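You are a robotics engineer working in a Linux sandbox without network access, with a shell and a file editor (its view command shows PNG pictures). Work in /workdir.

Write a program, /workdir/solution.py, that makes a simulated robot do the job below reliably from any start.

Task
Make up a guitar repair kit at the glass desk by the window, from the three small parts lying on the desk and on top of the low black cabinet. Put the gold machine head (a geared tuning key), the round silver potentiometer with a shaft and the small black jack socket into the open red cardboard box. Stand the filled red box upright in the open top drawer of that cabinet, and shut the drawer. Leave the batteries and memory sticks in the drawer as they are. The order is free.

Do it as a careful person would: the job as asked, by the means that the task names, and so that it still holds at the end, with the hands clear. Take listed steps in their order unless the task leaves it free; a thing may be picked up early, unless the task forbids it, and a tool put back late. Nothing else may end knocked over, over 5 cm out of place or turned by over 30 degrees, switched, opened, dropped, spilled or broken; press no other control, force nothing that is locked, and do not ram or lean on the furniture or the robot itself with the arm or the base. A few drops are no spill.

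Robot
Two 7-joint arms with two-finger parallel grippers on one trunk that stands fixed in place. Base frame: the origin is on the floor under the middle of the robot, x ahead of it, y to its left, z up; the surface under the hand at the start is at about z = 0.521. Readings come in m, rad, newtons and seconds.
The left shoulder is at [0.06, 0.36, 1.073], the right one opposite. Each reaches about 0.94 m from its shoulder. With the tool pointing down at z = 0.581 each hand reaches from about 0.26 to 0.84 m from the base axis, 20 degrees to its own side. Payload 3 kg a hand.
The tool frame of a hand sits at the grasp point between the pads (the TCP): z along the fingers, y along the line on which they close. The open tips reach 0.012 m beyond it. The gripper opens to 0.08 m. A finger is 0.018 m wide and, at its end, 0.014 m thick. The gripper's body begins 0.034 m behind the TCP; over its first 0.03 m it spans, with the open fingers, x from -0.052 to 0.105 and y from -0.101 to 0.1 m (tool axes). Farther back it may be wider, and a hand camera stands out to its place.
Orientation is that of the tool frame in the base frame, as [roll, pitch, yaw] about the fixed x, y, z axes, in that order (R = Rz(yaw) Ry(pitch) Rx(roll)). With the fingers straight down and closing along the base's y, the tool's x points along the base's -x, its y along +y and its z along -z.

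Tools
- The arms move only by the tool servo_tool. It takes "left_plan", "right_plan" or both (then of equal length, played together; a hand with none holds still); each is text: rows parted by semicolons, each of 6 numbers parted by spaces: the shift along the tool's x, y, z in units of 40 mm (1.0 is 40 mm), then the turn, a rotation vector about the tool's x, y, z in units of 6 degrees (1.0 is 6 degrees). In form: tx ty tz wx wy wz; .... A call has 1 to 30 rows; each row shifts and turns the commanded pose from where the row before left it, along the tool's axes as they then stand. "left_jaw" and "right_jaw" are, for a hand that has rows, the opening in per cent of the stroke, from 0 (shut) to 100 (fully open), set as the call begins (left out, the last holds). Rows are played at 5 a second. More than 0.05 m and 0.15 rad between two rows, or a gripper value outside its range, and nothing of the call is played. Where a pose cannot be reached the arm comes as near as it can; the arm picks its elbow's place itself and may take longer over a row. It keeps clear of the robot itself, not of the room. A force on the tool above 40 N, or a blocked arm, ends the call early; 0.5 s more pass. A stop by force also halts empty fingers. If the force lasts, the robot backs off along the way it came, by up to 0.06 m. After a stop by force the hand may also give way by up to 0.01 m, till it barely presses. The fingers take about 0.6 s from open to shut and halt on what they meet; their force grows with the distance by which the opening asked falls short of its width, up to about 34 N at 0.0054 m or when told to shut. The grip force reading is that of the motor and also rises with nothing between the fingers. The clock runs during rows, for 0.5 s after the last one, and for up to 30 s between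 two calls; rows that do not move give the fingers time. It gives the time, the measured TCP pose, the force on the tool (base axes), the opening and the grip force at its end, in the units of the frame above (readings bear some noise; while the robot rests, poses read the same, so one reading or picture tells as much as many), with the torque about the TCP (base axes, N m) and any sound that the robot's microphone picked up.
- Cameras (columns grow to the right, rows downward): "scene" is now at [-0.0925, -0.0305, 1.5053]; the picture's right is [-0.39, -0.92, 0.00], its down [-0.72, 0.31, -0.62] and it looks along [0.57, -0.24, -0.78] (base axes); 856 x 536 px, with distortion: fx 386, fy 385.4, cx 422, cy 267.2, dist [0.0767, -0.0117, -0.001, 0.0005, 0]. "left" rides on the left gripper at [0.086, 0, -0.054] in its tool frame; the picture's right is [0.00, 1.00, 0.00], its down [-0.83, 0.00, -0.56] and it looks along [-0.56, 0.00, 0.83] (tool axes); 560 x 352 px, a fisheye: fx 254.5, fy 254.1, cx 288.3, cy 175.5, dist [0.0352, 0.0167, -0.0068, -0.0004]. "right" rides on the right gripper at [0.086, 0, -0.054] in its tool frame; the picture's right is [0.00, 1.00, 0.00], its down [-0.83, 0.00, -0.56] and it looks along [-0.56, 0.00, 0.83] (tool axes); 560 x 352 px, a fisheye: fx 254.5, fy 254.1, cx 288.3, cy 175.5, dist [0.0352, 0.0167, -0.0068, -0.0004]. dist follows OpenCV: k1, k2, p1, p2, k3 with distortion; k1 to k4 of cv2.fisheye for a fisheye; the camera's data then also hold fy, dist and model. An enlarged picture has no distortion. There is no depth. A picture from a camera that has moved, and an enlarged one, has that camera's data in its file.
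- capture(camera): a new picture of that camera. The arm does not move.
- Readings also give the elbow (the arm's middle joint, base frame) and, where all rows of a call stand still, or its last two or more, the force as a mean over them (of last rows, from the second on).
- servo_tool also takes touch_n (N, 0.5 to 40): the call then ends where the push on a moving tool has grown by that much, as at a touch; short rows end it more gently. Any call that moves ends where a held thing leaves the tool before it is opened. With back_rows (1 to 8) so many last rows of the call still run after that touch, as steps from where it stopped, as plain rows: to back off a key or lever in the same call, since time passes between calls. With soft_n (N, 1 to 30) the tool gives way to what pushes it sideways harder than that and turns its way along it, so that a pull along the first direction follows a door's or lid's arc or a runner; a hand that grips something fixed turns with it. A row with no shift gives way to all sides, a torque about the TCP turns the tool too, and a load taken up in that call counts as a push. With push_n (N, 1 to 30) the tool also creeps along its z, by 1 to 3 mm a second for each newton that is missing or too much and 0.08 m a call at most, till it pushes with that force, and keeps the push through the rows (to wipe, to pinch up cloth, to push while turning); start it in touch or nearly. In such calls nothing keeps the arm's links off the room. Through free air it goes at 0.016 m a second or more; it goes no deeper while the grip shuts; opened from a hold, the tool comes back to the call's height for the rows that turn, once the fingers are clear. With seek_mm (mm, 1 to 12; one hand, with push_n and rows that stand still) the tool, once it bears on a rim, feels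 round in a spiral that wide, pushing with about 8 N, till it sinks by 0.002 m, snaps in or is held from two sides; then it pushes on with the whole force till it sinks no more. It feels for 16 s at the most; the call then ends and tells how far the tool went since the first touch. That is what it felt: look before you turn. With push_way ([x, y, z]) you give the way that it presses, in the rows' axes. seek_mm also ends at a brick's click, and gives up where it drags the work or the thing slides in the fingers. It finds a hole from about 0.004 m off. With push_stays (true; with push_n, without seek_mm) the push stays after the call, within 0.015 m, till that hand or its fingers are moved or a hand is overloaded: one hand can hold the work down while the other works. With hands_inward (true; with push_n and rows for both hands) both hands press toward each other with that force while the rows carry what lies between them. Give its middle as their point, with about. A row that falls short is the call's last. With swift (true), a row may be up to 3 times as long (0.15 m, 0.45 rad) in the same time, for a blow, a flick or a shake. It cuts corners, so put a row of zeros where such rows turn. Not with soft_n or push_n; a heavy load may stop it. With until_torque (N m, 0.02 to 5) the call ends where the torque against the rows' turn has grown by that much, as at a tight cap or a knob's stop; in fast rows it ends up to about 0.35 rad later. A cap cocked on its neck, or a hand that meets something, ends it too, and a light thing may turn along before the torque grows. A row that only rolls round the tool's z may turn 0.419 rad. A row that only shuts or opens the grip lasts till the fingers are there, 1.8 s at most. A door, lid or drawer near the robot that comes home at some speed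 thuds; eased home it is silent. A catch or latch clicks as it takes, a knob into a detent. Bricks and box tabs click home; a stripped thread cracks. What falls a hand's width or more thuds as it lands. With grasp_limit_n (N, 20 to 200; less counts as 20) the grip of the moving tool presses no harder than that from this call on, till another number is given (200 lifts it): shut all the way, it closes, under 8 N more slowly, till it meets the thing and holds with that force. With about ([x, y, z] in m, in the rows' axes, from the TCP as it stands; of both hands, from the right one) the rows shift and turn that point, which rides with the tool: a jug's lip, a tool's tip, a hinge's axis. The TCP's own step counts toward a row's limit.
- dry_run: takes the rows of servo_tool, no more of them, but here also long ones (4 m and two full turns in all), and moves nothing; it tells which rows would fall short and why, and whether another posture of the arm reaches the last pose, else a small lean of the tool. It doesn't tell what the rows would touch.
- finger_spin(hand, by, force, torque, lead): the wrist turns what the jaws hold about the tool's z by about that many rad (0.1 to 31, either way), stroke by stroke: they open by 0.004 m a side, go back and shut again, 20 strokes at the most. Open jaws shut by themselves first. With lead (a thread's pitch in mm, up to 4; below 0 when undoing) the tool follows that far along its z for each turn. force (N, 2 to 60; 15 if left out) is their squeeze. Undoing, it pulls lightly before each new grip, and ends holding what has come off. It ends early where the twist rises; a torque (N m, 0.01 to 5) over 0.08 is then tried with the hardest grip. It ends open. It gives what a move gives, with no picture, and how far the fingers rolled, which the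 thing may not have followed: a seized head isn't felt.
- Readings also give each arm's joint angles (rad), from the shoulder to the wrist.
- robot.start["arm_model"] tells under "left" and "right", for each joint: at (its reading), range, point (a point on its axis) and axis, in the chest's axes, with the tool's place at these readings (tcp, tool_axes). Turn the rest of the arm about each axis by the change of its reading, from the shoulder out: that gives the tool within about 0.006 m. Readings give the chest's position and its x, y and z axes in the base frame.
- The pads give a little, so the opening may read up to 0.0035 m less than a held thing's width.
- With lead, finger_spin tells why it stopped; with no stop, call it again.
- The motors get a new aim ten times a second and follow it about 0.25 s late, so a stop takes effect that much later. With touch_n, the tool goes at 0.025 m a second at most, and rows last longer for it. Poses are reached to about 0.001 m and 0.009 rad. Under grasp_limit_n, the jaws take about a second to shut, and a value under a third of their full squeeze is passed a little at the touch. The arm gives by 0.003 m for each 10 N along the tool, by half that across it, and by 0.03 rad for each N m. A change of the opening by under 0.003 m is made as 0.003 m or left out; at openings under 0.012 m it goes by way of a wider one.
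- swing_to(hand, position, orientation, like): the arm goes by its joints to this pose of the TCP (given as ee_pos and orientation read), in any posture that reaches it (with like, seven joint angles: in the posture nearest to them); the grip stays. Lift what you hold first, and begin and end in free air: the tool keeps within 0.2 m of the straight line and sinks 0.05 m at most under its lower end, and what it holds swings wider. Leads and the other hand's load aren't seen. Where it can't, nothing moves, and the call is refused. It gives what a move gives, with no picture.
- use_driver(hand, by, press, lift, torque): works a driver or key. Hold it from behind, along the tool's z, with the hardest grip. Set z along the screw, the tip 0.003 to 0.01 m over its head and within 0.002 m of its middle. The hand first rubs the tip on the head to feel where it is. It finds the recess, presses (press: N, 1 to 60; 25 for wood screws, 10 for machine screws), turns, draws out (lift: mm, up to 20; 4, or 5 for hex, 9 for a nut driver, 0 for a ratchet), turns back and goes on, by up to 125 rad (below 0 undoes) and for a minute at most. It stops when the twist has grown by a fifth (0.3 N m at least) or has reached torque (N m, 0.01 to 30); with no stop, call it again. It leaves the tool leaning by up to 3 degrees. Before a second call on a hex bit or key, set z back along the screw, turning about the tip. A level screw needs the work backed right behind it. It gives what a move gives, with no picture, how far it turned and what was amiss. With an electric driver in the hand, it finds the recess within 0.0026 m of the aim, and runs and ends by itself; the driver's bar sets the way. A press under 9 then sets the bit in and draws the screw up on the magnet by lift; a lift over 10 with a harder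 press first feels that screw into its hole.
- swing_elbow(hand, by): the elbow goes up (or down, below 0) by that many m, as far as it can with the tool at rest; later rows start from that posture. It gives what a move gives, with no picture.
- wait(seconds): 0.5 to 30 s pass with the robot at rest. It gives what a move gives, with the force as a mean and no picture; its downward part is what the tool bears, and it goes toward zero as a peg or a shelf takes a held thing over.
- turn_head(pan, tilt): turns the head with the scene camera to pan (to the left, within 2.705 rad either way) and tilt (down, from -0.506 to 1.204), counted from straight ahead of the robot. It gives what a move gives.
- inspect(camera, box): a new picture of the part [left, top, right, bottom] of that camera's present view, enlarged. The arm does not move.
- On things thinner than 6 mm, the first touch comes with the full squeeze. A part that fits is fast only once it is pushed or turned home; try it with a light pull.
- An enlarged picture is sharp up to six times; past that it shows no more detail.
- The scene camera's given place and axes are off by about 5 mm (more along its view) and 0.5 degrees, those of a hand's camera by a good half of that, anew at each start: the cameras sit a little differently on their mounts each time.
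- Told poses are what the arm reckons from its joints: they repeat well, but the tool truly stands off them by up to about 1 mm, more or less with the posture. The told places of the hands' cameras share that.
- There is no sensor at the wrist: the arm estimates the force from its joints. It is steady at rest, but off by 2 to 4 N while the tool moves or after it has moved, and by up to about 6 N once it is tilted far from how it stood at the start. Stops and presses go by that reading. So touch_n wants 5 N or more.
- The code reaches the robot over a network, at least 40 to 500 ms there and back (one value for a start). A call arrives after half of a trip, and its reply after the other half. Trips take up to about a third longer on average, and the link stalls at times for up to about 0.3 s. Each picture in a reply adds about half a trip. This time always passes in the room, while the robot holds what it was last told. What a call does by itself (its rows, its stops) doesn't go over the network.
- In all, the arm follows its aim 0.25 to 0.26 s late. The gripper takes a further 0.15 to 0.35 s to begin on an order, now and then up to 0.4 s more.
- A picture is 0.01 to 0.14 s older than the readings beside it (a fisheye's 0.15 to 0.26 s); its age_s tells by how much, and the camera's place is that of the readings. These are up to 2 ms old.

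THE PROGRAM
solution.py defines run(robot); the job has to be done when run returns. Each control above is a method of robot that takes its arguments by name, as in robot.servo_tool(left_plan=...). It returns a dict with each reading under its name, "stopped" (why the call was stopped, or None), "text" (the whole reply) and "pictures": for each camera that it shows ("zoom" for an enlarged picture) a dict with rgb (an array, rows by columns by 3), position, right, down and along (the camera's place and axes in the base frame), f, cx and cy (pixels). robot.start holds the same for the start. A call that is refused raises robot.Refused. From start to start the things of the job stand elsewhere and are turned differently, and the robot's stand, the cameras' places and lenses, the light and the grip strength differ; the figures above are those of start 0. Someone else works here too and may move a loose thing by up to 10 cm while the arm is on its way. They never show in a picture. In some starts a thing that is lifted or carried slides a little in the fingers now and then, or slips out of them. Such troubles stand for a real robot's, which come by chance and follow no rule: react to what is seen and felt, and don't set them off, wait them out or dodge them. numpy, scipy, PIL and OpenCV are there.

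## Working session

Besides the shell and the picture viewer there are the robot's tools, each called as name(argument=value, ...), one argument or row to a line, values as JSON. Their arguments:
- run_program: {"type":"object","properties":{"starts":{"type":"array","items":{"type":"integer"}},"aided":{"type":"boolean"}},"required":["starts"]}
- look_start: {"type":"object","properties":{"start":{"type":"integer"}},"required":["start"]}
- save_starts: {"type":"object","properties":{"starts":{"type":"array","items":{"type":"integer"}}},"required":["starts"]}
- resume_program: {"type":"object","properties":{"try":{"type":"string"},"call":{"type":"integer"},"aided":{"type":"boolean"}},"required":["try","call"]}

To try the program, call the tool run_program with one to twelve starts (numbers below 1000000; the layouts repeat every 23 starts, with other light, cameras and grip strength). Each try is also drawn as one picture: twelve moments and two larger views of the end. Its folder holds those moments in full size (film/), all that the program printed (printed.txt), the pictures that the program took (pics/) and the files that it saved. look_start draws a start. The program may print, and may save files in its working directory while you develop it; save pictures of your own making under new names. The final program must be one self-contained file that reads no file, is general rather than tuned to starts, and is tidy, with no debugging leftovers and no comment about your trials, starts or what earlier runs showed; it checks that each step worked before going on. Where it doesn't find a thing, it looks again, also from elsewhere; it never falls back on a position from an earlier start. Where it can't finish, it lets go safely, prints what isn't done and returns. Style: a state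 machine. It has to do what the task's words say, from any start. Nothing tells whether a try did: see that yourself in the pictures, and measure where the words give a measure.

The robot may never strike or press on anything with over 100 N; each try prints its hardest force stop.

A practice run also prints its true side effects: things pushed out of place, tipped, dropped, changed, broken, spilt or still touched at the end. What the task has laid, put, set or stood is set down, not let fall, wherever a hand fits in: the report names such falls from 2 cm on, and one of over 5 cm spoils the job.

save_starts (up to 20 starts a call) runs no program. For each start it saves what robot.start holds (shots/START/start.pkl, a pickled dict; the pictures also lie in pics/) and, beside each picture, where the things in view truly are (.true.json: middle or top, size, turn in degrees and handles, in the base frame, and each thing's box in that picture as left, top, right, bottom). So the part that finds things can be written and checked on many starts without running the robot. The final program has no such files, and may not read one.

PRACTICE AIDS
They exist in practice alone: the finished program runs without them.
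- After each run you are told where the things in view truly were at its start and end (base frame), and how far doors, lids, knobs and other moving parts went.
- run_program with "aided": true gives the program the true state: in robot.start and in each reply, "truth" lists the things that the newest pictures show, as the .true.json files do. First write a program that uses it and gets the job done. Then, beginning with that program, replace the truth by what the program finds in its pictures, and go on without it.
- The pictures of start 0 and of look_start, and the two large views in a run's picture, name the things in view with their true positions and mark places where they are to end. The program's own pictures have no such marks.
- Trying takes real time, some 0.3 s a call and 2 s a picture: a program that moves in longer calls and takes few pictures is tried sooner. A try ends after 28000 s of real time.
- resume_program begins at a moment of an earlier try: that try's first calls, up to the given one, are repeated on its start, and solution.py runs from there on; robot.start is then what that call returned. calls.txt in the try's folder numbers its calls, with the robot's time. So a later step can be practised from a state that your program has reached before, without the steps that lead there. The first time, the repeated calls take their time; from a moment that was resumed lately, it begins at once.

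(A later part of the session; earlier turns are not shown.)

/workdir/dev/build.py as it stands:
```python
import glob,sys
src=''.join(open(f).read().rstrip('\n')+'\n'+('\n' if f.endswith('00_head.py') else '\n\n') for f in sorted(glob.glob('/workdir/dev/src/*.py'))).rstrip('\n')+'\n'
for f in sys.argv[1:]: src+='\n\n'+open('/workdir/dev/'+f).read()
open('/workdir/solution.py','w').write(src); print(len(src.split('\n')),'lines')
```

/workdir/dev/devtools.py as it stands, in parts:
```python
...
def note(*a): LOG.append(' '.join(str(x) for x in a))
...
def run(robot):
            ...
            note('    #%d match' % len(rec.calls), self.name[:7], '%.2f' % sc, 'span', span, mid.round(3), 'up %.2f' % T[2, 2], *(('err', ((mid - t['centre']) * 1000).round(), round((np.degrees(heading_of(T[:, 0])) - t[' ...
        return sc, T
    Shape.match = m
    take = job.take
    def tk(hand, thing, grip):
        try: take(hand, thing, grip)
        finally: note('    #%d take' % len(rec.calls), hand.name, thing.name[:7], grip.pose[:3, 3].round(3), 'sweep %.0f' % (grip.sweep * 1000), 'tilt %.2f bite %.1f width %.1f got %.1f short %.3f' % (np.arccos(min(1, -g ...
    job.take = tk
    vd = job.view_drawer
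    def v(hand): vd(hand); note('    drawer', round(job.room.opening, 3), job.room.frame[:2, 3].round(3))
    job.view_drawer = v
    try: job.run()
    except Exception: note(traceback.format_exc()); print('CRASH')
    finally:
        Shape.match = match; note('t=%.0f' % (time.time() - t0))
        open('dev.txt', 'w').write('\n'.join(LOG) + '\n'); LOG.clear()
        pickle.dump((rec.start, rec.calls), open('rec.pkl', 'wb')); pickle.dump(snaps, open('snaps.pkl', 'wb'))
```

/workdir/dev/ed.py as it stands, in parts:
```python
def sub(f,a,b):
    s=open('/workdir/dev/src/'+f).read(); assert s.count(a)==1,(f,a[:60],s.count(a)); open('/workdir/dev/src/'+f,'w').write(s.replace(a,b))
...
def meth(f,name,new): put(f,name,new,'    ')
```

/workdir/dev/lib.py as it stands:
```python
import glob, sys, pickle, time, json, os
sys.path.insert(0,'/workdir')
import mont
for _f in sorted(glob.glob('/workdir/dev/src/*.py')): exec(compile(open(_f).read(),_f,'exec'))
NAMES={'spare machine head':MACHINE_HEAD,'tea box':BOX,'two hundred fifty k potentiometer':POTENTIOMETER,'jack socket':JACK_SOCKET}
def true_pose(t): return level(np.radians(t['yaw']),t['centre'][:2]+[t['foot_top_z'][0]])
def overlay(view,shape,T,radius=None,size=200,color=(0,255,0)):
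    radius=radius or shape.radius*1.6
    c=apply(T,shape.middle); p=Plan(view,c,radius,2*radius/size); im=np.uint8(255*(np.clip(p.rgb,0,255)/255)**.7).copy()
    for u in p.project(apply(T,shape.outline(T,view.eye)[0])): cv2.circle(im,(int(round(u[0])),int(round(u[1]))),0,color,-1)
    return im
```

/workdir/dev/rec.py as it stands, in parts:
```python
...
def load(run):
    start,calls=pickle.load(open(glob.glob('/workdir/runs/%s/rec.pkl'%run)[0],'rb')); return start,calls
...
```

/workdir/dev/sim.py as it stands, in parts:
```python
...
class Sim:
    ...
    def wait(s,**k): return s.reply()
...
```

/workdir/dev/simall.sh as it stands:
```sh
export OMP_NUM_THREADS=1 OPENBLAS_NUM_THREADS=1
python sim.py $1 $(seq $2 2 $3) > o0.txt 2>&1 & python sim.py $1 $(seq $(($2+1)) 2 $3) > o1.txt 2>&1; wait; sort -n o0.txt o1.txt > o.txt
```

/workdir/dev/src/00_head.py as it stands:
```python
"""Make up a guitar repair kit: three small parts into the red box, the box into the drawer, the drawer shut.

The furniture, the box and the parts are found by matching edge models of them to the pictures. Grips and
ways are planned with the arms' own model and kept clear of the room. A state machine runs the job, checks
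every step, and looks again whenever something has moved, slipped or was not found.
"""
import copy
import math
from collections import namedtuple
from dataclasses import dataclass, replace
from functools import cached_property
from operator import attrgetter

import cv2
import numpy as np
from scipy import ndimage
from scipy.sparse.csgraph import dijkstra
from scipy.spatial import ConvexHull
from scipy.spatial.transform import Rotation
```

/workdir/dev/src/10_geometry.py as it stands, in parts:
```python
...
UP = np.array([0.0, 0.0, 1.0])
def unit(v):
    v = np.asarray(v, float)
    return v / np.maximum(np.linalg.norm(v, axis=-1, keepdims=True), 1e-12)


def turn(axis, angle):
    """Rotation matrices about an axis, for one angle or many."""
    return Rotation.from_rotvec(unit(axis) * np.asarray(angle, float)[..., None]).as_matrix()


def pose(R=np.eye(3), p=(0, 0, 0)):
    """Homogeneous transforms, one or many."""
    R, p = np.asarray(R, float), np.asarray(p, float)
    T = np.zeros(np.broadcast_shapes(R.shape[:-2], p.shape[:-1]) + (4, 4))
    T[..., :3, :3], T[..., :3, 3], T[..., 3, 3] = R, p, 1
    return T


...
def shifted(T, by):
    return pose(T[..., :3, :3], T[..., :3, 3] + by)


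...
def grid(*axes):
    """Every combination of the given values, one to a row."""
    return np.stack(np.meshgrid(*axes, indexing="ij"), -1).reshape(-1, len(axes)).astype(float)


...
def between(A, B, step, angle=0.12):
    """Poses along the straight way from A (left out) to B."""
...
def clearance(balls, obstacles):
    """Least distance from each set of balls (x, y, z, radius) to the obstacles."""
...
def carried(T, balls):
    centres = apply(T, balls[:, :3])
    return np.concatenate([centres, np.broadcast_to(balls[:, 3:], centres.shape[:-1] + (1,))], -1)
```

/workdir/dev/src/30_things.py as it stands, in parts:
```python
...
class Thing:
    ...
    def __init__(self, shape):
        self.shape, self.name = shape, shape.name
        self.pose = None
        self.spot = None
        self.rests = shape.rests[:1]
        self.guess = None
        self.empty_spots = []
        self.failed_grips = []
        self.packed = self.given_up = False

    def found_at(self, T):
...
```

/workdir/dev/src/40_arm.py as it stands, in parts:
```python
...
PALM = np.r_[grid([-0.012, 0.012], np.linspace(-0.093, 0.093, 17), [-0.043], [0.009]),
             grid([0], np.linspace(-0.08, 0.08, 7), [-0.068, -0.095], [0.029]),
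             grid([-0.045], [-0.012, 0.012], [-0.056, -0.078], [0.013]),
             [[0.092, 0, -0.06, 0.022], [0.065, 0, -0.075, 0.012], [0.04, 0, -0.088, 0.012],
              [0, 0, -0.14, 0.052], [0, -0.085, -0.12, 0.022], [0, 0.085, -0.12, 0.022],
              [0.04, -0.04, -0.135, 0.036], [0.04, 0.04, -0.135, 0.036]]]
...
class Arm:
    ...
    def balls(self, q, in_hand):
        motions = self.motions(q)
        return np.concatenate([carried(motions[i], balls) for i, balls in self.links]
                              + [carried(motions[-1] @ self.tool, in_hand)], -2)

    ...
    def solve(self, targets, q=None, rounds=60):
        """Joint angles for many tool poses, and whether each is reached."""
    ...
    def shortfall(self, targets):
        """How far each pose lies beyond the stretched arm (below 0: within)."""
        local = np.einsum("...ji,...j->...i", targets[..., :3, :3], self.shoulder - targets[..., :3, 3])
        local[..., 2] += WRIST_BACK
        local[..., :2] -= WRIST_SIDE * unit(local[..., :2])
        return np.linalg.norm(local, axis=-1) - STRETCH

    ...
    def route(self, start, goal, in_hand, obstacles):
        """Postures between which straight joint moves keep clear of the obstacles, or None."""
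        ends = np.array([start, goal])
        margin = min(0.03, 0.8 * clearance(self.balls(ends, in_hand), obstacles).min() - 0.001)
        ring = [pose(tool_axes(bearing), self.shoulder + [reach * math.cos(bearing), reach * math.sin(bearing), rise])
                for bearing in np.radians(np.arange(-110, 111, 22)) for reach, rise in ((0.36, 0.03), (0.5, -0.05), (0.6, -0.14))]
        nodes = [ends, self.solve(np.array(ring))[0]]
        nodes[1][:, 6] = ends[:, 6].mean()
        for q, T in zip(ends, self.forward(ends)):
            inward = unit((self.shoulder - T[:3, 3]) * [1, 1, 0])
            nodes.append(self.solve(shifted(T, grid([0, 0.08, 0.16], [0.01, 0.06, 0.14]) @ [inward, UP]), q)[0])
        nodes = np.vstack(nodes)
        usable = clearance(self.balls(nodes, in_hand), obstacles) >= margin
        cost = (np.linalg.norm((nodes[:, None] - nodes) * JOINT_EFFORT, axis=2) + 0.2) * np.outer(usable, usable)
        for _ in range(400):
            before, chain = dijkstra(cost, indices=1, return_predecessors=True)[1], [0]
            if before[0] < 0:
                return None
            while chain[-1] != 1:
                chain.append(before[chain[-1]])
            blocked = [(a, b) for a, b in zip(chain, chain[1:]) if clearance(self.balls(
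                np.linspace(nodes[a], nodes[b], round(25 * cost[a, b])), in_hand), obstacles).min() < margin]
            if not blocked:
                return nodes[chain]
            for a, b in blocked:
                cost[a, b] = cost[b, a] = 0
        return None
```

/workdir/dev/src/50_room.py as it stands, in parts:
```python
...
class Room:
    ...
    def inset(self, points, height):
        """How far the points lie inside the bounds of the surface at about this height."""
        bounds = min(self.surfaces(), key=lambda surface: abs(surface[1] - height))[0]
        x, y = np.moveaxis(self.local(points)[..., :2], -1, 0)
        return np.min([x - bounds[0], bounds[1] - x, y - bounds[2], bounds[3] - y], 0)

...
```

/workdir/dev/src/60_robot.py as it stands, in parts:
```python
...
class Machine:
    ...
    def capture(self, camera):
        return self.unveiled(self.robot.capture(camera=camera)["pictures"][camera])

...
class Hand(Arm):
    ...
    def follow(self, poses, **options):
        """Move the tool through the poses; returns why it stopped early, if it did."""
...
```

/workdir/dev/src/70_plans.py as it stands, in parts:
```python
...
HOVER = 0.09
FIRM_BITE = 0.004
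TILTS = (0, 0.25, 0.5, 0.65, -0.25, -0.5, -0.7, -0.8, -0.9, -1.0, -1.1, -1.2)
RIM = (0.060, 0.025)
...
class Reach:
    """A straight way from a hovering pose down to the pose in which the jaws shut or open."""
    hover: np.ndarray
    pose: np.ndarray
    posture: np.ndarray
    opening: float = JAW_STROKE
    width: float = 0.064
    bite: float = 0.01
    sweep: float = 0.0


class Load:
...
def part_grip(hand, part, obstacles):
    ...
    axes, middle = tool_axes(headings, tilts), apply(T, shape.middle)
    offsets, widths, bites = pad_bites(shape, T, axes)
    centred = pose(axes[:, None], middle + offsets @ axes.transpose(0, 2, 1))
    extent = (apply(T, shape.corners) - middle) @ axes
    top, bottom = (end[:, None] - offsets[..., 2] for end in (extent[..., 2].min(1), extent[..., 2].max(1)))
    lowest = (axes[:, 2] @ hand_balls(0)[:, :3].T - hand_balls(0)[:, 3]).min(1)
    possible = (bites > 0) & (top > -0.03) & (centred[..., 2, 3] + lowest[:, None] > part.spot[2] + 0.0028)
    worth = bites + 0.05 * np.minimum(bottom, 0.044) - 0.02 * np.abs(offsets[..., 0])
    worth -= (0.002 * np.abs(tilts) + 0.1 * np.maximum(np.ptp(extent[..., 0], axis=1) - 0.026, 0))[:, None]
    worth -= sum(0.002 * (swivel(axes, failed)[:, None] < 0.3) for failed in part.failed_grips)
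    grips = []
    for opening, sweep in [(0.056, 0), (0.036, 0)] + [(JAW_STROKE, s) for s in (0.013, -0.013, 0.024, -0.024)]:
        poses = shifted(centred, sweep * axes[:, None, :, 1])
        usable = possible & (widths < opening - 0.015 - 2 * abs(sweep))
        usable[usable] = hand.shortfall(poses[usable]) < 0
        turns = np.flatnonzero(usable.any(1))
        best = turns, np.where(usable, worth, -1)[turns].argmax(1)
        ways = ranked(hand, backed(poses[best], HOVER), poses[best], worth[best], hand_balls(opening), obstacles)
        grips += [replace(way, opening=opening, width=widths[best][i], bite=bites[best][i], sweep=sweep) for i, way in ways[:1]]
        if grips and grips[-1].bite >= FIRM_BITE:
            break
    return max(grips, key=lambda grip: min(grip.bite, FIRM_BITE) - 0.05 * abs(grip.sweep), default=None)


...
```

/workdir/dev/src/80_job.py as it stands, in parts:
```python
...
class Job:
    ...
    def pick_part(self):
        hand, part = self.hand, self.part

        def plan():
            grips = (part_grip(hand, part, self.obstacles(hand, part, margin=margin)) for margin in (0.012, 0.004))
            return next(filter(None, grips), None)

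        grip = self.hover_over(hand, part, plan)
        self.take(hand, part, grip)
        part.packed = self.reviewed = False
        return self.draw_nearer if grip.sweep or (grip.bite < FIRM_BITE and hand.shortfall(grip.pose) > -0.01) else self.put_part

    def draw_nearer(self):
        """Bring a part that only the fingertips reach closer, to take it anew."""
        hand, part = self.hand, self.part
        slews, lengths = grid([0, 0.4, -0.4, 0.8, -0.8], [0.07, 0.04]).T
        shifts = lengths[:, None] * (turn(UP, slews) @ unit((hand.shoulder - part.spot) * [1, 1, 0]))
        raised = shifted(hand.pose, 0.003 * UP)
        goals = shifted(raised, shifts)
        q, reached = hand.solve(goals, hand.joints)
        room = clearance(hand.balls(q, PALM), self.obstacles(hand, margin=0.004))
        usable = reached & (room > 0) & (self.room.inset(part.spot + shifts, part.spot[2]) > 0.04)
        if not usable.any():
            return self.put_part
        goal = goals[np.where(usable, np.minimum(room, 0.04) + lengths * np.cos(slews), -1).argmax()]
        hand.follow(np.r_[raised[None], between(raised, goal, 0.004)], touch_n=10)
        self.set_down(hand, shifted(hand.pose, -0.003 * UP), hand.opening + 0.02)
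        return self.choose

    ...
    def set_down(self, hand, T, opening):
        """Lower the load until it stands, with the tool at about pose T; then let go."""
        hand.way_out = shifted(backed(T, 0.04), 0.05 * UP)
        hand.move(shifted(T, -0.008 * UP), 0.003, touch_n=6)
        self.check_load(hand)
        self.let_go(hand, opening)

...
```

```bash
cd /workdir/dev; export OMP_NUM_THREADS=1 OPENBLAS_NUM_THREADS=1; python - <<'E'
from ed import *
sub('70_plans.py',"""    sweep: float = 0.0
""","""    sweep: float = 0.0
    span: float = 0.0
""")
sub('70_plans.py',"FIRM_BITE = 0.004\n","FIRM_BITE, EASY_SPAN = 0.004, 0.038\n")
sub('70_plans.py',"""    worth -= (0.002 * np.abs(tilts) + 0.1 * np.maximum(np.ptp(extent[..., 0], axis=1) - 0.026, 0))[:, None]
""","""    spans = sum(np.maximum((side * extent[..., 0]).max(1)[:, None] - side * offsets[..., 0], 0.012) for side in (1, -1))
    worth -= 0.002 * np.abs(tilts)[:, None] + 0.1 * np.maximum(spans - 0.026, 0) + 0.3 * np.maximum(spans - EASY_SPAN, 0)
""")
sub('70_plans.py',"""        grips += [replace(way, opening=opening, width=widths[best][i], bite=bites[best][i], sweep=sweep) for i, way in ways[:1]]
""","""        grips += [replace(way, opening=opening, sweep=sweep, width=widths[best][i], bite=bites[best][i], span=spans[best][i])
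                  for i, way in ways[:1]]
""")
sub('80_job.py',"""        return self.draw_nearer if grip.sweep or (grip.bite < FIRM_BITE and hand.shortfall(grip.pose) > -0.01) else self.put_part
""","""        awkward = grip.sweep or grip.span > EASY_SPAN or (grip.bite < FIRM_BITE and hand.shortfall(grip.pose) > -0.01)
        return self.draw_nearer if awkward and part.draws < 3 else self.put_part
""")
sub('80_job.py','''        """Bring a part that only the fingertips reach closer, to take it anew."""
        hand, part = self.hand, self.part
        slews, lengths = grid([0, 0.4, -0.4, 0.8, -0.8], [0.07, 0.04]).T
''','''        """Bring a part that could only be taken awkwardly to a nearer and freer place, to take it anew."""
        hand, part = self.hand, self.part
        part.draws += 1
        slews, lengths = grid(np.linspace(-1.6, 1.6, 9), [0.07, 0.04]).T
''')
sub('80_job.py',"""        goal = goals[np.where(usable, np.minimum(room, 0.04) + lengths * np.cos(slews), -1).argmax()]
""","""        elbowroom = clearance(np.insert(part.spot + shifts + 0.04 * UP, 3, 0, axis=1)[:, None], self.tall_things(part))
        worth = np.minimum(room, 0.04) + np.minimum(elbowroom, 0.13) - np.maximum(hand.shortfall(goals), -0.06)
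        goal = goals[np.where(usable, worth, -1).argmax()]
""")
sub('30_things.py',"""        self.failed_grips = []
""","""        self.failed_grips = []
        self.draws = 0
""")
E
cat ed.py
```

```text
def sub(f,a,b):
    s=open('/workdir/dev/src/'+f).read(); assert s.count(a)==1,(f,a[:60],s.count(a)); open('/workdir/dev/src/'+f,'w').write(s.replace(a,b))
def put(f,name,new,indent=''):
    """replace a function or method by name"""
    import re
    s=open('/workdir/dev/src/'+f).read(); L=s.split('\n')
    i=[k for k,l in enumerate(L) if l.startswith(indent+'def '+name+'(')]; assert len(i)==1,(name,i); i=i[0]; j=i+1
    while j<len(L) and (not L[j].strip() or L[j].startswith(indent+' ')): j+=1
    while not L[j-1].strip(): j-=1
    if not new.strip():
        while j<len(L) and not L[j].strip(): j+=1
    L[i:j]=new.strip('\n').split('\n') if new.strip() else []
    open('/workdir/dev/src/'+f,'w').write('\n'.join(L))
def meth(f,name,new): put(f,name,new,'    ')
```

```bash
cd /workdir/dev; export OMP_NUM_THREADS=1 OPENBLAS_NUM_THREADS=1; python - <<'E'
from ed import *
meth('80_job.py','draw_nearer','''
    def draw_nearer(self):
        """Bring a part that could only be taken awkwardly to a nearer and freer place, to take it anew."""
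        hand, part = self.hand, self.part
        part.draws += 1
        slews, lengths = grid(np.linspace(-1.6, 1.6, 9), [0.07, 0.04]).T
        shifts = lengths[:, None] * (turn(UP, slews) @ unit((hand.shoulder - part.spot) * [1, 1, 0]))
        raised, obstacles = shifted(hand.pose, 0.003 * UP), self.obstacles(hand, margin=0.004)
        goals, spots = shifted(raised, shifts), part.spot + shifts
        q, reached = hand.solve(goals, hand.joints)
        room = clearance(hand.balls(q, PALM), obstacles)
        usable = reached & (room > 0) & (self.room.inset(spots, part.spot[2]) > 0.04)
        if not usable.any():
            return self.put_part
        ring = np.insert(turn(UP, np.arange(24) * np.pi / 12) @ [0.11, 0, 0.04], 3, 0, axis=1)
        freedom = (clearance(carried(pose(p=spots), ring)[..., None, :], obstacles) > 0).mean(1)
        worth = np.minimum(room, 0.03) + 0.1 * freedom - np.maximum(hand.shortfall(goals), -0.06)
        hand.follow(np.r_[raised[None], between(raised, goals[np.where(usable, worth, -1).argmax()], 0.004)], touch_n=10)
        self.set_down(hand, shifted(hand.pose, -0.003 * UP), hand.opening + 0.02)
        return self.choose
''')
E
bash simall.sh 1 0 45; cut -c1-380 o.txt
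```

```text
0 ok 34s pick:lj pick:lp pick:lp pick:lp pick:rm pick:lp stow:r ['slip potentiometer', 'fall 20', 'moved potentiometer', 'moved potentiometer']  
1 ok 24s STAGE:l pick:lj pick:lp pick:lp pick:rm stow:r ['moved potentiometer']  
2 FAIL 29s STAGE:l pick:lj pick:lj pick:lp pick:rm stow:r stow:r ['moved jack socket', 'moved red box'] ['hit14(servo -4 #97)', 'hit14(servo -6 #97)', 'hit14(servo -8 #97)'] ['stow_box: the right arm has no clear way', 'review: the right arm has no clear way', 'shut_drawer: the right arm has no clear way', 'finish: the right arm has no clear way', 'Not done: the drawer is not s
3 ok 22s pick:lj pick:lj pick:lp pick:rm STAGE:r pick:lj stow:r ['moved jack socket', 'moved jack socket']  
4 ok 18s pick:lj pick:lj pick:lp pick:rm stow:r stow:r ['moved jack socket', 'moved red box']  
5 ok 32s pick:lj pick:lj pick:lp pick:lp STAGE:r pick:rj pick:rm draw pick:rm stow:r ['moved jack socket', 'slip jack socket', 'fall 100', 'moved potentiometer']  
6 ok 15s STAGE:r pick:lj pick:lp pick:rm stow:r   
7 ok 20s pick:lj pick:lj pick:lp STAGE:l pick:rm pick:rm pick:lj stow:r ['moved jack socket', 'moved jack socket', 'slip machine head', 'fall 90']  
8 ok 16s STAGE:l pick:lj draw pick:lj pick:lp stow:r pick:rm ['moved red box']  
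9 ok 20s pick:lj pick:lp pick:lp stow:r pick:rm draw pick:rm ['moved potentiometer', 'slip machine head']  
10 ok 18s pick:lj pick:lp pick:lp pick:rm stow:r stow:r ['moved potentiometer', 'slip potentiometer', 'moved red box'] ['hit22(servo -12 #65)'] 
11 ok 17s STAGE:l pick:lj pick:lp pick:rm stow:r   
12 ok 19s pick:lj pick:lp pick:lp pick:rm stow:r ['moved potentiometer']  
13 ok 31s pick:lj pick:lp pick:lp pick:rm pick:rm stow:r pick:rj ['slip jack socket', 'fall 104', 'moved potentiometer', 'moved machine head']  
14 ok 22s STAGE:r pick:lj pick:lp pick:rm stow:r ['slip potentiometer']  
15 ok 17s STAGE:l pick:lj pick:lj pick:lp pick:rm pick:lj stow:r ['moved jack socket', 'moved jack socket', 'slip potentiometer']  
16 ok 26s pick:lj pick:lj pick:lp pick:lp STAGE:l pick:lm draw pick:lm stow:l ['moved jack socket', 'slip potentiometer', 'fall 20']  
17 ok 20s pick:lj pick:lp pick:rm pick:rm pick:rm draw pick:rm stow:r ['moved machine head', 'moved machine head']  
18 ok 16s pick:lj pick:lj pick:lp pick:lp pick:rm stow:r ['moved jack socket', 'moved potentiometer']  
19 ok 19s STAGE:l pick:lj pick:lp draw pick:lp pick:lp stow:r pick:rm ['moved potentiometer']  
20 ok 20s STAGE:r STAGE:r STAGE:r pick:lj pick:lp pick:rm draw pick:rm stow:r ['moved red box', 'moved red box'] ['hit22(servo -4 #12)', 'hit22(servo -8 #22)'] 
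21 ok 16s STAGE:r pick:lj pick:lp pick:rj pick:rm stow:r ['slip jack socket', 'fall 21']  
22 ok 17s pick:lj pick:lp pick:lm stow:l   
23 ok 18s pick:lj STAGE:r pick:lj pick:lp pick:rm stow:r ['slip jack socket', 'fall 98']  
24 ok 14s STAGE:l pick:lj pick:lp pick:rm stow:r ['moved red box'] ['hit21(servo -4 #14)'] 
25 ok 13s STAGE:l pick:lj pick:lj pick:lp pick:rm stow:r ['moved jack socket']  
26 ok 22s pick:lj STAGE:r pick:lp pick:rm stow:r stow:r ['moved red box']  
27 ok 17s pick:lj pick:lj pick:lp pick:rm stow:r ['slip jack socket', 'fall 44']  
28 ok 19s pick:lj pick:lj pick:lj pick:lp pick:rm draw pick:rm stow:r ['slip jack socket', 'fall 54', 'moved jack socket']  
29 ok 16s STAGE:r STAGE:r STAGE:r pick:lj pick:lp pick:rm stow:r ['moved red box', 'moved red box']  
30 ok 12s pick:lj pick:lp stow:r pick:rm   
31 ok 17s STAGE:l pick:lj pick:lj STAGE:r pick:lj pick:lp pick:rm stow:r ['slip jack socket', 'fall 27', 'moved jack socket']  
32 ok 17s pick:lj pick:lp stow:r stow:r pick:rm pick:rm ['moved red box', 'moved machine head'] ['hit17(servo -4 #78)', 'hit17(servo -6 #78)', 'hit17(servo -4 #78)'] 
33 ok 15s pick:lj pick:lj pick:lp pick:rm pick:lj stow:r ['moved jack socket', 'moved jack socket']  
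34 ok 16s STAGE:l pick:lj pick:lp pick:rm draw pick:rm stow:r   
35 ok 13s pick:lj pick:lp pick:rm stow:r   
36 ok 14s pick:lj pick:lp pick:rm stow:r stow:r ['moved red box'] ['hit22(servo -9 #53)'] 
37 ok 21s STAGE:r pick:lj pick:lj draw pick:lj pick:lp pick:rm stow:r ['slip jack socket', 'fall 95']  
38 ok 19s STAGE:l pick:lj pick:lp pick:rm draw pick:rm stow:r   
39 ok 25s pick:lj pick:lp pick:lp STAGE:l pick:lm STAGE:l pick:lm stow:l ['moved potentiometer', 'moved machine head', 'slip red box', 'fall 170']  
40 ok 16s pick:lj pick:lj pick:lj pick:lp pick:rm stow:r ['moved jack socket', 'slip jack socket', 'fall 32']  
41 FAIL 19s pick:lj pick:lj pick:lp pick:rm stow:r ['moved jack socket', 'slip machine head', 'fall 74'] ['floor'] ['The machine head was not found.', 'Not done: the machine head is not known to be in the box.']
42 ok 15s STAGE:l pick:lj pick:lp draw pick:lp stow:r pick:rm ['slip potentiometer']  
43 ok 28s STAGE:r pick:lj pick:lj STAGE:l pick:lj pick:lp pick:rm draw pick:rm stow:r ['slip jack socket', 'fall 104', 'moved red box']  ['pick_part: the left hand has no grip on the jack socket']
44 ok 22s STAGE:r pick:lj pick:lj draw pick:lj pick:lp pick:rm pick:rm stow:r ['moved jack socket', 'moved machine head']  
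45 ok 22s pick:lj pick:lj pick:lp pick:lp pick:lm stow:l stow:l ['slip jack socket', 'fall 20', 'moved potentiometer', 'moved red box']  
```

```bash
cd /workdir/dev; export OMP_NUM_THREADS=1 OPENBLAS_NUM_THREADS=1; python - <<'E'
from ed import *
sub('40_arm.py',"""        margin = min(0.03, 0.8 * clearance(self.balls(ends, in_hand), obstacles).min() - 0.001)
""","""        tightest = clearance(self.balls(ends, in_hand), obstacles).min()
        margin = min(0.03, tightest - 0.2 * abs(tightest) - 0.001)
""")
E
cat rec.py; grep -h -B1 -A1 "take.*red box" ../runs/010_start{1,3,6}/dev.txt | cut -c1-170; python - <<'E'
from rec import *
import pickle
st,calls=pickle.load(open('/workdir/runs/010_start1/rec.pkl','rb'))
for i,c in enumerate(calls[:22]): print(i+1,c[0],list(c[2].get('pictures',{})))
E
```

```text
from lib import *
def load(run):
    start,calls=pickle.load(open(glob.glob('/workdir/runs/%s/rec.pkl'%run)[0],'rb')); return start,calls
def pic(calls,n):
    r=calls[n-1][2]; return list(r['pictures'].values())[0]
def truth_at(start,calls,n,name):
    t=None
    for r in [start]+[c[2] for c in calls[:n]]:
        if isinstance(r,dict):
            for x in r.get('truth') or []:
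                if x['name']==name: t=x
    return t
if __name__=='__main__':
    ims=[]
    for a in sys.argv[3:]:
        run,ns=a.split(':'); s,c=load(run)
        ims+=[np.uint8(255*(pic(c,int(n))['rgb']/255)**.8) for n in ns.split(',')]
    mont.mont(ims,'/workdir/pics/m.png',int(sys.argv[1]),int(sys.argv[2]),int(int(sys.argv[2])*.63))
    #31 match red box 0.31 span 0.04 [0.748 0.088 0.789] up 1.00 err [-0. -4. -0.] 0
    #34 take left red box [0.748 0.088 0.801] sweep 0 tilt 0.00 bite 10.0 width 64.0 got 64.4 short -0.064
      truth tea box [0.591, -0.014, 0.789] -90.0 0 
--
      truth tea box [0.596, -0.014, 0.789] -90.0 0 
    #135 take right red box [ 0.597 -0.02   0.801] sweep 0 tilt 0.00 bite 10.0 width 64.0 got 64.6 short -0.168
      truth spare ma [0.616, -0.022, 0.805] 6.0 28 
--
    #21 match red box 0.21 span 0.04 [ 0.709 -0.107  0.789] up 1.00 err [-1.  2.  0.] 1
    #24 take right red box [ 0.709 -0.107  0.801] sweep 0 tilt 0.00 bite 10.0 width 64.0 got 64.6 short -0.106
      truth tea box [0.708, -0.109, 0.818] -107.0 0 
--
      truth two hund [0.591, -0.046, 0.768] 17.0 0 
    #114 take right red box [ 0.593 -0.021  0.801] sweep 0 tilt 0.00 bite 10.0 width 64.0 got 64.3 short -0.171
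      truth spare ma [0.613, -0.019, 0.808] 174.0 20 
--
    #22 match red box 0.26 span 0.04 [ 0.624 -0.192  0.789] up 1.00 err [-2. -0. -0.] 0
    #25 take right red box [ 0.624 -0.192  0.801] sweep 0 tilt 0.00 bite 10.0 width 64.0 got 64.5 short -0.214
      truth tea box [0.625, -0.193, 0.819] 127.0 0 
--
      truth tea box [0.596, -0.007, 0.789] 89.0 0 
    #121 take right red box [ 0.595 -0.007  0.801] sweep 0 tilt 0.00 bite 10.0 width 64.0 got 65.1 short -0.162
      truth spare ma [0.599, 0.007, 0.816] 161.0 0 
1 swing_to []
2 swing_to []
3 swing_to []
4 swing_to []
5 swing_to []
6 swing_to []
7 inspect ['zoom']
8 inspect ['zoom']
9 turn_head []
10 capture ['scene']
11 inspect ['zoom']
12 turn_head []
13 capture ['scene']
14 inspect ['zoom']
15 inspect ['zoom']
16 inspect ['zoom']
17 turn_head []
18 capture ['scene']
19 inspect ['zoom']
20 turn_head []
21 capture ['scene']
22 inspect ['zoom']
```

```bash
cd /workdir/dev; python - <<'E'
from rec import *
import pickle
st,calls=pickle.load(open('/workdir/runs/010_start1/rec.pkl','rb'))
for i,c in list(enumerate(calls))[28:36]: print(i+1,c[0],list(c[2].get('pictures',{})))
print(calls[33][2]['text'][-500:])
E
```

```text
29 swing_to []
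30 wait []
31 capture ['left']
32 servo_tool []
33 servo_tool []
34 servo_tool []
35 servo_tool []
36 servo_tool []
t_orientation: [-3.14, 0.003, 2.269]
right_contact_force: [-1.1, 0.9, -0.4]
right_mean force: [-1.18, 0.9, -0.37]
right_torque: [-0.01, -0.12, 0.08]
right_grip_width: 0.08
right_grip_force: 0.1
right_joint angles: [-0.878, -0.548, 0.009, 2.525, 0.003, 1.161, 0.0]
right_elbow: [-0.0001, -0.287, 1.3861]
left joints allow a turn about the tool's z of: [3.491, -2.967]
chest position: [0.0001, -0.0, 1.073]
chest axes: [[1.0, 0.0, 0.0], [0.0, 1.0, 0.0], [0.0, 0.0, 1.0]]
head pan, tilt: [-0.384, 0.628]
```

```bash
cd /workdir/dev; python - <<'E'
s=open('devtools.py').read()
s=s.replace("""    vd = job.view_drawer
""","""    for h in job.hands:
        def sj(opening, h=h, f=h.set_jaws, **o):
            if 'grasp_limit_n' in o: rec.wait(seconds=0.5); rec.capture(camera=h.name); note('    #%d pregrip pic' % len(rec.calls), o['grasp_limit_n'])
            return f(opening, **o)
        h.set_jaws = sj
    vd = job.view_drawer
""")
open('devtools.py','w').write(s)
E
python build.py devtools.py
```

```text
1697 lines
```

run_program(
  starts=[5,7,16,18,19,20],
  aided=true,
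)

```text
start 5: the program ran to its end; ended at 449 s after 168 calls; force stops 0; side effects: none; picture: runs/011_start5/film.png
truly, at the start (base frame, m): spare machine head middle [0.896, -0.646, 0.708], turned 130.0 degrees; tea box middle [0.565, -0.045, 0.789], turned 91.0 degrees; two hundred fifty k potentiometer middle [0.712, 0.16, 0.765], turned 123.0 degrees; jack socket middle [0.837, 0.12, 0.758], turned -78.0 degrees; vcab top [0.579, -0.488, 0.521], turned -90.0 degrees; vase cabinet top drawer middle [0.52, -0.488, 0.563], slid to 0.3 (shut 0.0, open 0.328); desk lamp arm middle [0.913, 0.039, 1.136], turned to -0.0 degrees (shut -25.0, open 20.0); desk lamp switch middle [0.871, -0.086, 0.791], turned to 7.0 degrees (shut -7.0, open 7.0)
truly, at the end (base frame, m): spare machine head middle [0.804, -0.503, 0.542], turned 86.0 degrees; tea box middle [0.813, -0.486, 0.56], turned 0.0 degrees; vase cabinet top drawer middle [0.82, -0.488, 0.563], slid to -0.0 (shut 0.0, open 0.328); computer mouse middle [0.305, 0.675, 0.675], turned 20.0 degrees
truly, parts that move: vase cabinet top drawer slides from 0 (shut) to 328 (open) mm: 300 at the start, -0 to 300 on the way, -0 at the end; desk lamp arm turns from -25 (shut) to 20 (open) degrees: -0 at the start, -0 to -0 on the way, -0 at the end; desk lamp switch turns from -7 (shut) to 7 (open) degrees: 7 at the start, 7 to 7 on the way, 7 at the end; inner tower top drawer slides from 0 (shut) to 296 (open) mm: 0 at the start, 0 to 0 on the way, 0 at the end; outer tower top drawer slides from 0 (shut) to 296 (open) mm: 0 at the start, 0 to 0 on the way, 0 at the end; printer power button slides from 0 (shut) to 2 (open) mm: -0 at the start, -0 to -0 on the way, -0 at the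 end; vase cabinet middle drawer slides from 0 (shut) to 328 (open) mm: 0 at the start, 0 to 0 on the way, 0 at the end; vase cabinet lock turns from 0 (shut) to 90 (open) degrees: -0 at the start, -0 to -0 on the way, 0 at the end
The kit is in the drawer and the drawer is shut.

start 7: the program ran to its end; ended at 431 s after 190 calls; force stops 0; side effects: none; picture: runs/011_start7/film.png
truly, at the start (base frame, m): spare machine head middle [0.908, -0.389, 0.708], turned 136.0 degrees; tea box middle [0.698, 0.117, 0.789], turned -47.0 degrees; two hundred fifty k potentiometer middle [0.771, 0.319, 0.765], turned 57.0 degrees; jack socket middle [0.7, 0.269, 0.758], turned -153.0 degrees; vcab top [0.679, -0.388, 0.521], turned -90.0 degrees; vase cabinet top drawer middle [0.62, -0.388, 0.563], slid to 0.3 (shut 0.0, open 0.328); desk lamp arm middle [1.013, 0.139, 1.136], turned to -0.0 degrees (shut -25.0, open 20.0); desk lamp switch middle [0.971, 0.014, 0.791], turned to 7.0 degrees (shut -7.0, open 7.0); desk lamp middle [1.013, 0.014, 0.933], turned 0.0 degrees
truly, at the end (base frame, m): tea box middle [0.91, -0.385, 0.56], turned 179.0 degrees; vase cabinet top drawer middle [0.92, -0.388, 0.563], slid to -0.0 (shut 0.0, open 0.328)
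truly, parts that move: vase cabinet top drawer slides from 0 (shut) to 328 (open) mm: 300 at the start, -0 to 300 on the way, -0 at the end; desk lamp arm turns from -25 (shut) to 20 (open) degrees: -0 at the start, -0 to -0 on the way, -0 at the end; desk lamp switch turns from -7 (shut) to 7 (open) degrees: 7 at the start, 7 to 7 on the way, 7 at the end; printer power button slides from 0 (shut) to 2 (open) mm: -0 at the start, -0 to -0 on the way, -0 at the end; vase cabinet lock turns from 0 (shut) to 90 (open) degrees: -0 at the start, -0 to -0 on the way, 0 at the end; inner tower top drawer slides from 0 (shut) to 296 (open) mm: 0 at the start, 0 to 0 on the way, 0 at the end; printer paper cassette slides from 0 (shut) to 268 (open) mm: 0 at the start, 0 to 0 on the way, 0 at the end; vase cabinet middle drawer slides from 0 (shut) to 328 (open) mm: 0 at the start, 0 to 0 on the way, 0 at the end
The kit is in the drawer and the drawer is shut.

start 16: the program ran to its end; ended at 931 s after 459 calls; force stops 0; side effects: none; picture: runs/011_start16/film.png
truly, at the start (base frame, m): spare machine head middle [0.937, 0.227, 0.708], turned -165.0 degrees; tea box middle [0.534, 0.319, 0.789], turned 174.0 degrees; two hundred fifty k potentiometer middle [0.326, 0.585, 0.765], turned -101.0 degrees; jack socket middle [0.447, 0.668, 0.758], turned 65.0 degrees; vcab top [0.719, 0.1, 0.521], turned -45.0 degrees; vase cabinet top drawer middle [0.678, 0.058, 0.563], slid to 0.3 (shut 0.0, open 0.328); desk lamp arm middle [0.583, 0.708, 1.136], turned to -0.0 degrees (shut -25.0, open 20.0); desk lamp switch middle [0.641, 0.59, 0.791], turned to 7.0 degrees (shut -7.0, open 7.0)
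truly, at the end (base frame, m): spare machine head middle [0.883, 0.263, 0.542], turned -39.0 degrees; tea box middle [0.889, 0.27, 0.56], turned -136.0 degrees; vase cabinet top drawer middle [0.89, 0.27, 0.563], slid to -0.0 (shut 0.0, open 0.328); desk lamp arm middle [0.583, 0.708, 1.136], turned to -0.0 degrees (shut -25.0, open 20.0)
truly, parts that move: vase cabinet top drawer slides from 0 (shut) to 328 (open) mm: 300 at the start, -0 to 300 on the way, -0 at the end; desk lamp arm turns from -25 (shut) to 20 (open) degrees: -0 at the start, -0 to -0 on the way, -0 at the end; desk lamp switch turns from -7 (shut) to 7 (open) degrees: 7 at the start, 7 to 7 on the way, 7 at the end; outer tower top drawer slides from 0 (shut) to 296 (open) mm: 0 at the start, 0 to 0 on the way, 0 at the end; vase cabinet middle drawer slides from 0 (shut) to 328 (open) mm: 0 at the start, 0 to 0 on the way, 0 at the end; vase cabinet lock turns from 0 (shut) to 90 (open) degrees: -0 at the start, -0 to -0 on the way, 0 at the end; printer power button slides from 0 (shut) to 2 (open) mm: -0 at the start, -0 to -0 on the way, -0 at the end
put_part: the potentiometer does not go into the box
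put_part: the potentiometer does not go into the box
put_part: the potentiometer does not go into the box
put_part: the potentiometer does not go into the box
put_part: the potentiometer does not go into the box
put_part: the potentiometer does not go into the box
put_part: the potentiometer does not go into the box
The kit is in the drawer and the drawer is shut.

start 18: the program ran to its end; ended at 540 s after 253 calls; force stops 0; side effects: none; picture: runs/011_start18/film.png
truly, at the start (base frame, m): spare machine head middle [0.759, -0.31, 0.708], turned 26.0 degrees; tea box middle [0.621, 0.053, 0.789], turned -4.0 degrees; two hundred fifty k potentiometer middle [0.597, 0.292, 0.765], turned -99.0 degrees; jack socket middle [0.729, 0.218, 0.758], turned -55.0 degrees; vcab top [0.579, -0.388, 0.521], turned -90.0 degrees; vase cabinet top drawer middle [0.52, -0.388, 0.563], slid to 0.3 (shut 0.0, open 0.328)
truly, at the end (base frame, m): vase cabinet top drawer middle [0.82, -0.388, 0.563], slid to -0.0 (shut 0.0, open 0.328); printer power button middle [0.697, -0.78, 1.055], slid to -0.0 (shut 0.0, open 0.002)
truly, parts that move: vase cabinet top drawer slides from 0 (shut) to 328 (open) mm: 300 at the start, -0 to 300 on the way, -0 at the end; printer power button slides from 0 (shut) to 2 (open) mm: -0 at the start, -0 to -0 on the way, -0 at the end; desk lamp arm turns from -25 (shut) to 20 (open) degrees: -0 at the start, -0 to -0 on the way, -0 at the end; desk lamp switch turns from -7 (shut) to 7 (open) degrees: 7 at the start, 7 to 7 on the way, 7 at the end; inner tower top drawer slides from 0 (shut) to 296 (open) mm: 0 at the start, 0 to 0 on the way, 0 at the end; outer tower top drawer slides from 0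 (shut) to 296 (open) mm: 0 at the start, 0 to 0 on the way, 0 at the end; vase cabinet middle drawer slides from 0 (shut) to 328 (open) mm: 0 at the start, 0 to 0 on the way, 0 at the end; vase cabinet lock turns from 0 (shut) to 90 (open) degrees: 0 at the start, 0 to 0 on the way, 0 at the end
pick_part: the fingers missed the jack socket
The kit is in the drawer and the drawer is shut.

start 19: the program ran to its end; ended at 669 s after 322 calls; force stops 0; side effects: none; picture: runs/011_start19/film.png
truly, at the start (base frame, m): spare machine head middle [0.866, -0.319, 0.708], turned -151.0 degrees; tea box middle [0.825, 0.095, 0.789], turned 127.0 degrees; two hundred fifty k potentiometer middle [0.971, 0.354, 0.765], turned 87.0 degrees; jack socket middle [0.921, 0.322, 0.758], turned 122.0 degrees; vcab top [0.729, -0.238, 0.521], turned -90.0 degrees; vase cabinet top drawer middle [0.67, -0.238, 0.563], slid to 0.3 (shut 0.0, open 0.328)
truly, at the end (base frame, m): spare machine head middle [0.956, -0.244, 0.554], turned 126.0 degrees; tea box middle [0.96, -0.237, 0.56], turned -179.0 degrees; vase cabinet top drawer middle [0.97, -0.238, 0.563], slid to -0.0 (shut 0.0, open 0.328)
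truly, parts that move: vase cabinet top drawer slides from 0 (shut) to 328 (open) mm: 300 at the start, -0 to 301.6 on the way, -0 at the end; printer power button slides from 0 (shut) to 2 (open) mm: -0 at the start, -0 to -0 on the way, -0 at the end; desk lamp arm turns from -25 (shut) to 20 (open) degrees: -0 at the start, -0 to -0 on the way, -0 at the end; desk lamp switch turns from -7 (shut) to 7 (open) degrees: 7 at the start, 7 to 7 on the way, 7 at the end; outer tower top drawer slides from 0 (shut) to 296 (open) mm: 0 at the start, 0 to 0 on the way, 0 at the end; inner tower top drawer slides from 0 (shut) to 296 (open) mm: 0 at the start, 0 to 0 on the way, 0 at the end; vase cabinet lock turns from 0 (shut) to 90 (open) degrees: -0 at the start, -0 to -0 on the way, 0 at the end; vase cabinet middle drawer slides from 0 (shut) to 328 (open) mm: 0 at the start, 0 to 0 on the way, 0 at the end
pick_part: the right hand has no grip on the jack socket
stage_box: the right hand has no grip on the red box
pick_part: the left hand has no grip on the jack socket
pick_part: the jack socket is not where it was
The kit is in the drawer and the drawer is shut.

start 20: the program ran to its end; ended at 503 s after 201 calls; force stops 0; side effects: none; picture: runs/011_start20/film.png
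truly, at the start (base frame, m): spare machine head middle [0.88, -0.29, 0.708], turned -69.0 degrees; tea box middle [0.671, -0.15, 0.789], turned -7.0 degrees; two hundred fifty k potentiometer middle [0.775, 0.259, 0.765], turned 98.0 degrees; jack socket middle [0.738, 0.305, 0.758], turned -96.0 degrees; vcab top [0.629, -0.438, 0.521], turned -90.0 degrees; vase cabinet top drawer middle [0.57, -0.438, 0.563], slid to 0.3 (shut 0.0, open 0.328); desk lamp switch middle [0.921, -0.036, 0.791], turned to 7.0 degrees (shut -7.0, open 7.0)
truly, at the end (base frame, m): spare machine head middle [0.849, -0.443, 0.558], turned -70.0 degrees; tea box middle [0.863, -0.436, 0.56], turned -179.0 degrees; vase cabinet top drawer middle [0.87, -0.438, 0.563], slid to -0.0 (shut 0.0, open 0.328)
truly, parts that move: vase cabinet top drawer slides from 0 (shut) to 328 (open) mm: 300 at the start, -0 to 300 on the way, -0 at the end; desk lamp switch turns from -7 (shut) to 7 (open) degrees: 7 at the start, 7 to 7 on the way, 7 at the end; printer power button slides from 0 (shut) to 2 (open) mm: -0 at the start, -0 to -0 on the way, -0 at the end; outer tower top drawer slides from 0 (shut) to 296 (open) mm: 0 at the start, 0 to 0 on the way, 0 at the end; desk lamp arm turns from -25 (shut) to 20 (open) degrees: -0 at the start, -0 to -0 on the way, -0 at the end; inner tower top drawer slides from 0 (shut) to 296 (open) mm: 0 at the start, 0 to 0 on the way, 0 at the end; vase cabinet middle drawer slides from 0 (shut) to 328 (open) mm: 0 at the start, 0 to 0 on the way, 0 at the end; vase cabinet lock turns from 0 (shut) to 90 (open) degrees: 0 at the start, 0 to 0 on the way, 0 at the end
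put_part: the machine head slipped from the fingers
The kit is in the drawer and the drawer is shut.
```

```bash
cd /workdir/runs; sed -n 1,60p 011_start16/dev.txt | cut -c1-190 | grep -v "truth" | head -50
```

```text
#0 t=0 survey  
#0 t=9 search  
    #10 match red box 0.26 span 0.07 [0.535 0.319 0.789] up 1.00 err [ 1.  0. -0.] 1
    #18 match machine 0.24 span 0.028 [0.96  0.236 0.708] up 1.00 err [23.  9. -0.] 1
    #18 match machine 0.14 span 0.028 [0.975 0.227 0.708] up 1.00 err [38.  0. -0.] 88
    #23 match jack so 0.11 span 0.028 [0.319 0.585 0.758] up 1.00 err [-128.  -83.   -0.] 10
    #23 match potenti 0.36 span 0.028 [0.324 0.586 0.765] up 1.00 err [-2.  1. -0.] 1
    #23 match jack so 0.30 span 0.028 [0.447 0.67  0.758] up 1.00 err [ 0.  2. -0.] -1
    #23 match potenti 0.11 span 0.028 [0.45  0.673 0.765] up 1.00 err [124.  88.  -0.] -15
#23 t=68 pick_part left jack socket
    #28 match jack so 0.35 span 0.03 [0.449 0.67  0.758] up 1.00 err [ 2.  2. -0.] 0
    #32 pregrip pic 200
    #33 take left jack so [0.448 0.671 0.766] sweep 0 tilt 0.00 bite 7.0 width 17.4 got 17.3 short -0.298
#33 t=85 put_part  
    #37 match red box 0.32 span 0.04 [0.535 0.315 0.789] up 1.00 err [ 1. -4. -0.] 0
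    #43 match red box 0.30 span 0.04 [0.535 0.315 0.789] up 1.00 err [ 1. -4. -0.] 0
#43 t=106 pick_part left potentiometer
    #48 match potenti 0.33 span 0.03 [0.328 0.585 0.765] up 1.00 err [ 2. -0. -0.] 0
    #52 pregrip pic 200
    #53 take left potenti [0.331 0.585 0.782] sweep 0 tilt 0.00 bite 5.6 width 5.3 got 5.1 short -0.442
#53 t=126 put_part  
    #58 match red box 0.22 span 0.04 [0.531 0.319 0.789] up 1.00 err [-3.  0. -0.] 0
    #62 match red box 0.35 span 0.04 [0.537 0.315 0.789] up 1.00 err [ 3. -4. -0.] 0
    #66 match red box 0.22 span 0.04 [0.531 0.319 0.789] up 1.00 err [-3.  0. -0.] 0
    #70 match red box 0.36 span 0.04 [0.537 0.316 0.789] up 1.00 err [ 3. -3. -0.] 0
    #74 match red box 0.22 span 0.04 [0.531 0.32  0.789] up 1.00 err [-3.  1. -0.] 0
    #78 match red box 0.35 span 0.04 [0.537 0.316 0.789] up 1.00 err [ 3. -3. -0.] 0
   SETBACK the potentiometer does not go into the box
#78 t=199 recover  
   #80 servo_tool stopped in row 7 (left hand): the force on the tool changed by as much as was asked; the c [] [0.3313, 0.5854, 0.782] 0.0051
#82 t=212 pick_part left potentiometer
    #86 match potenti 0.31 span 0.03 [0.331 0.585 0.765] up 1.00 err [ 2.  0. -0.] 1
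    #90 pregrip pic 200
    #91 take left potenti [0.334 0.585 0.782] sweep 0 tilt 0.00 bite 5.6 width 5.3 got 5.1 short -0.439
#91 t=228 put_part  
    #96 match red box 0.22 span 0.04 [0.531 0.32  0.789] up 1.00 err [-3.  1. -0.] 0
```

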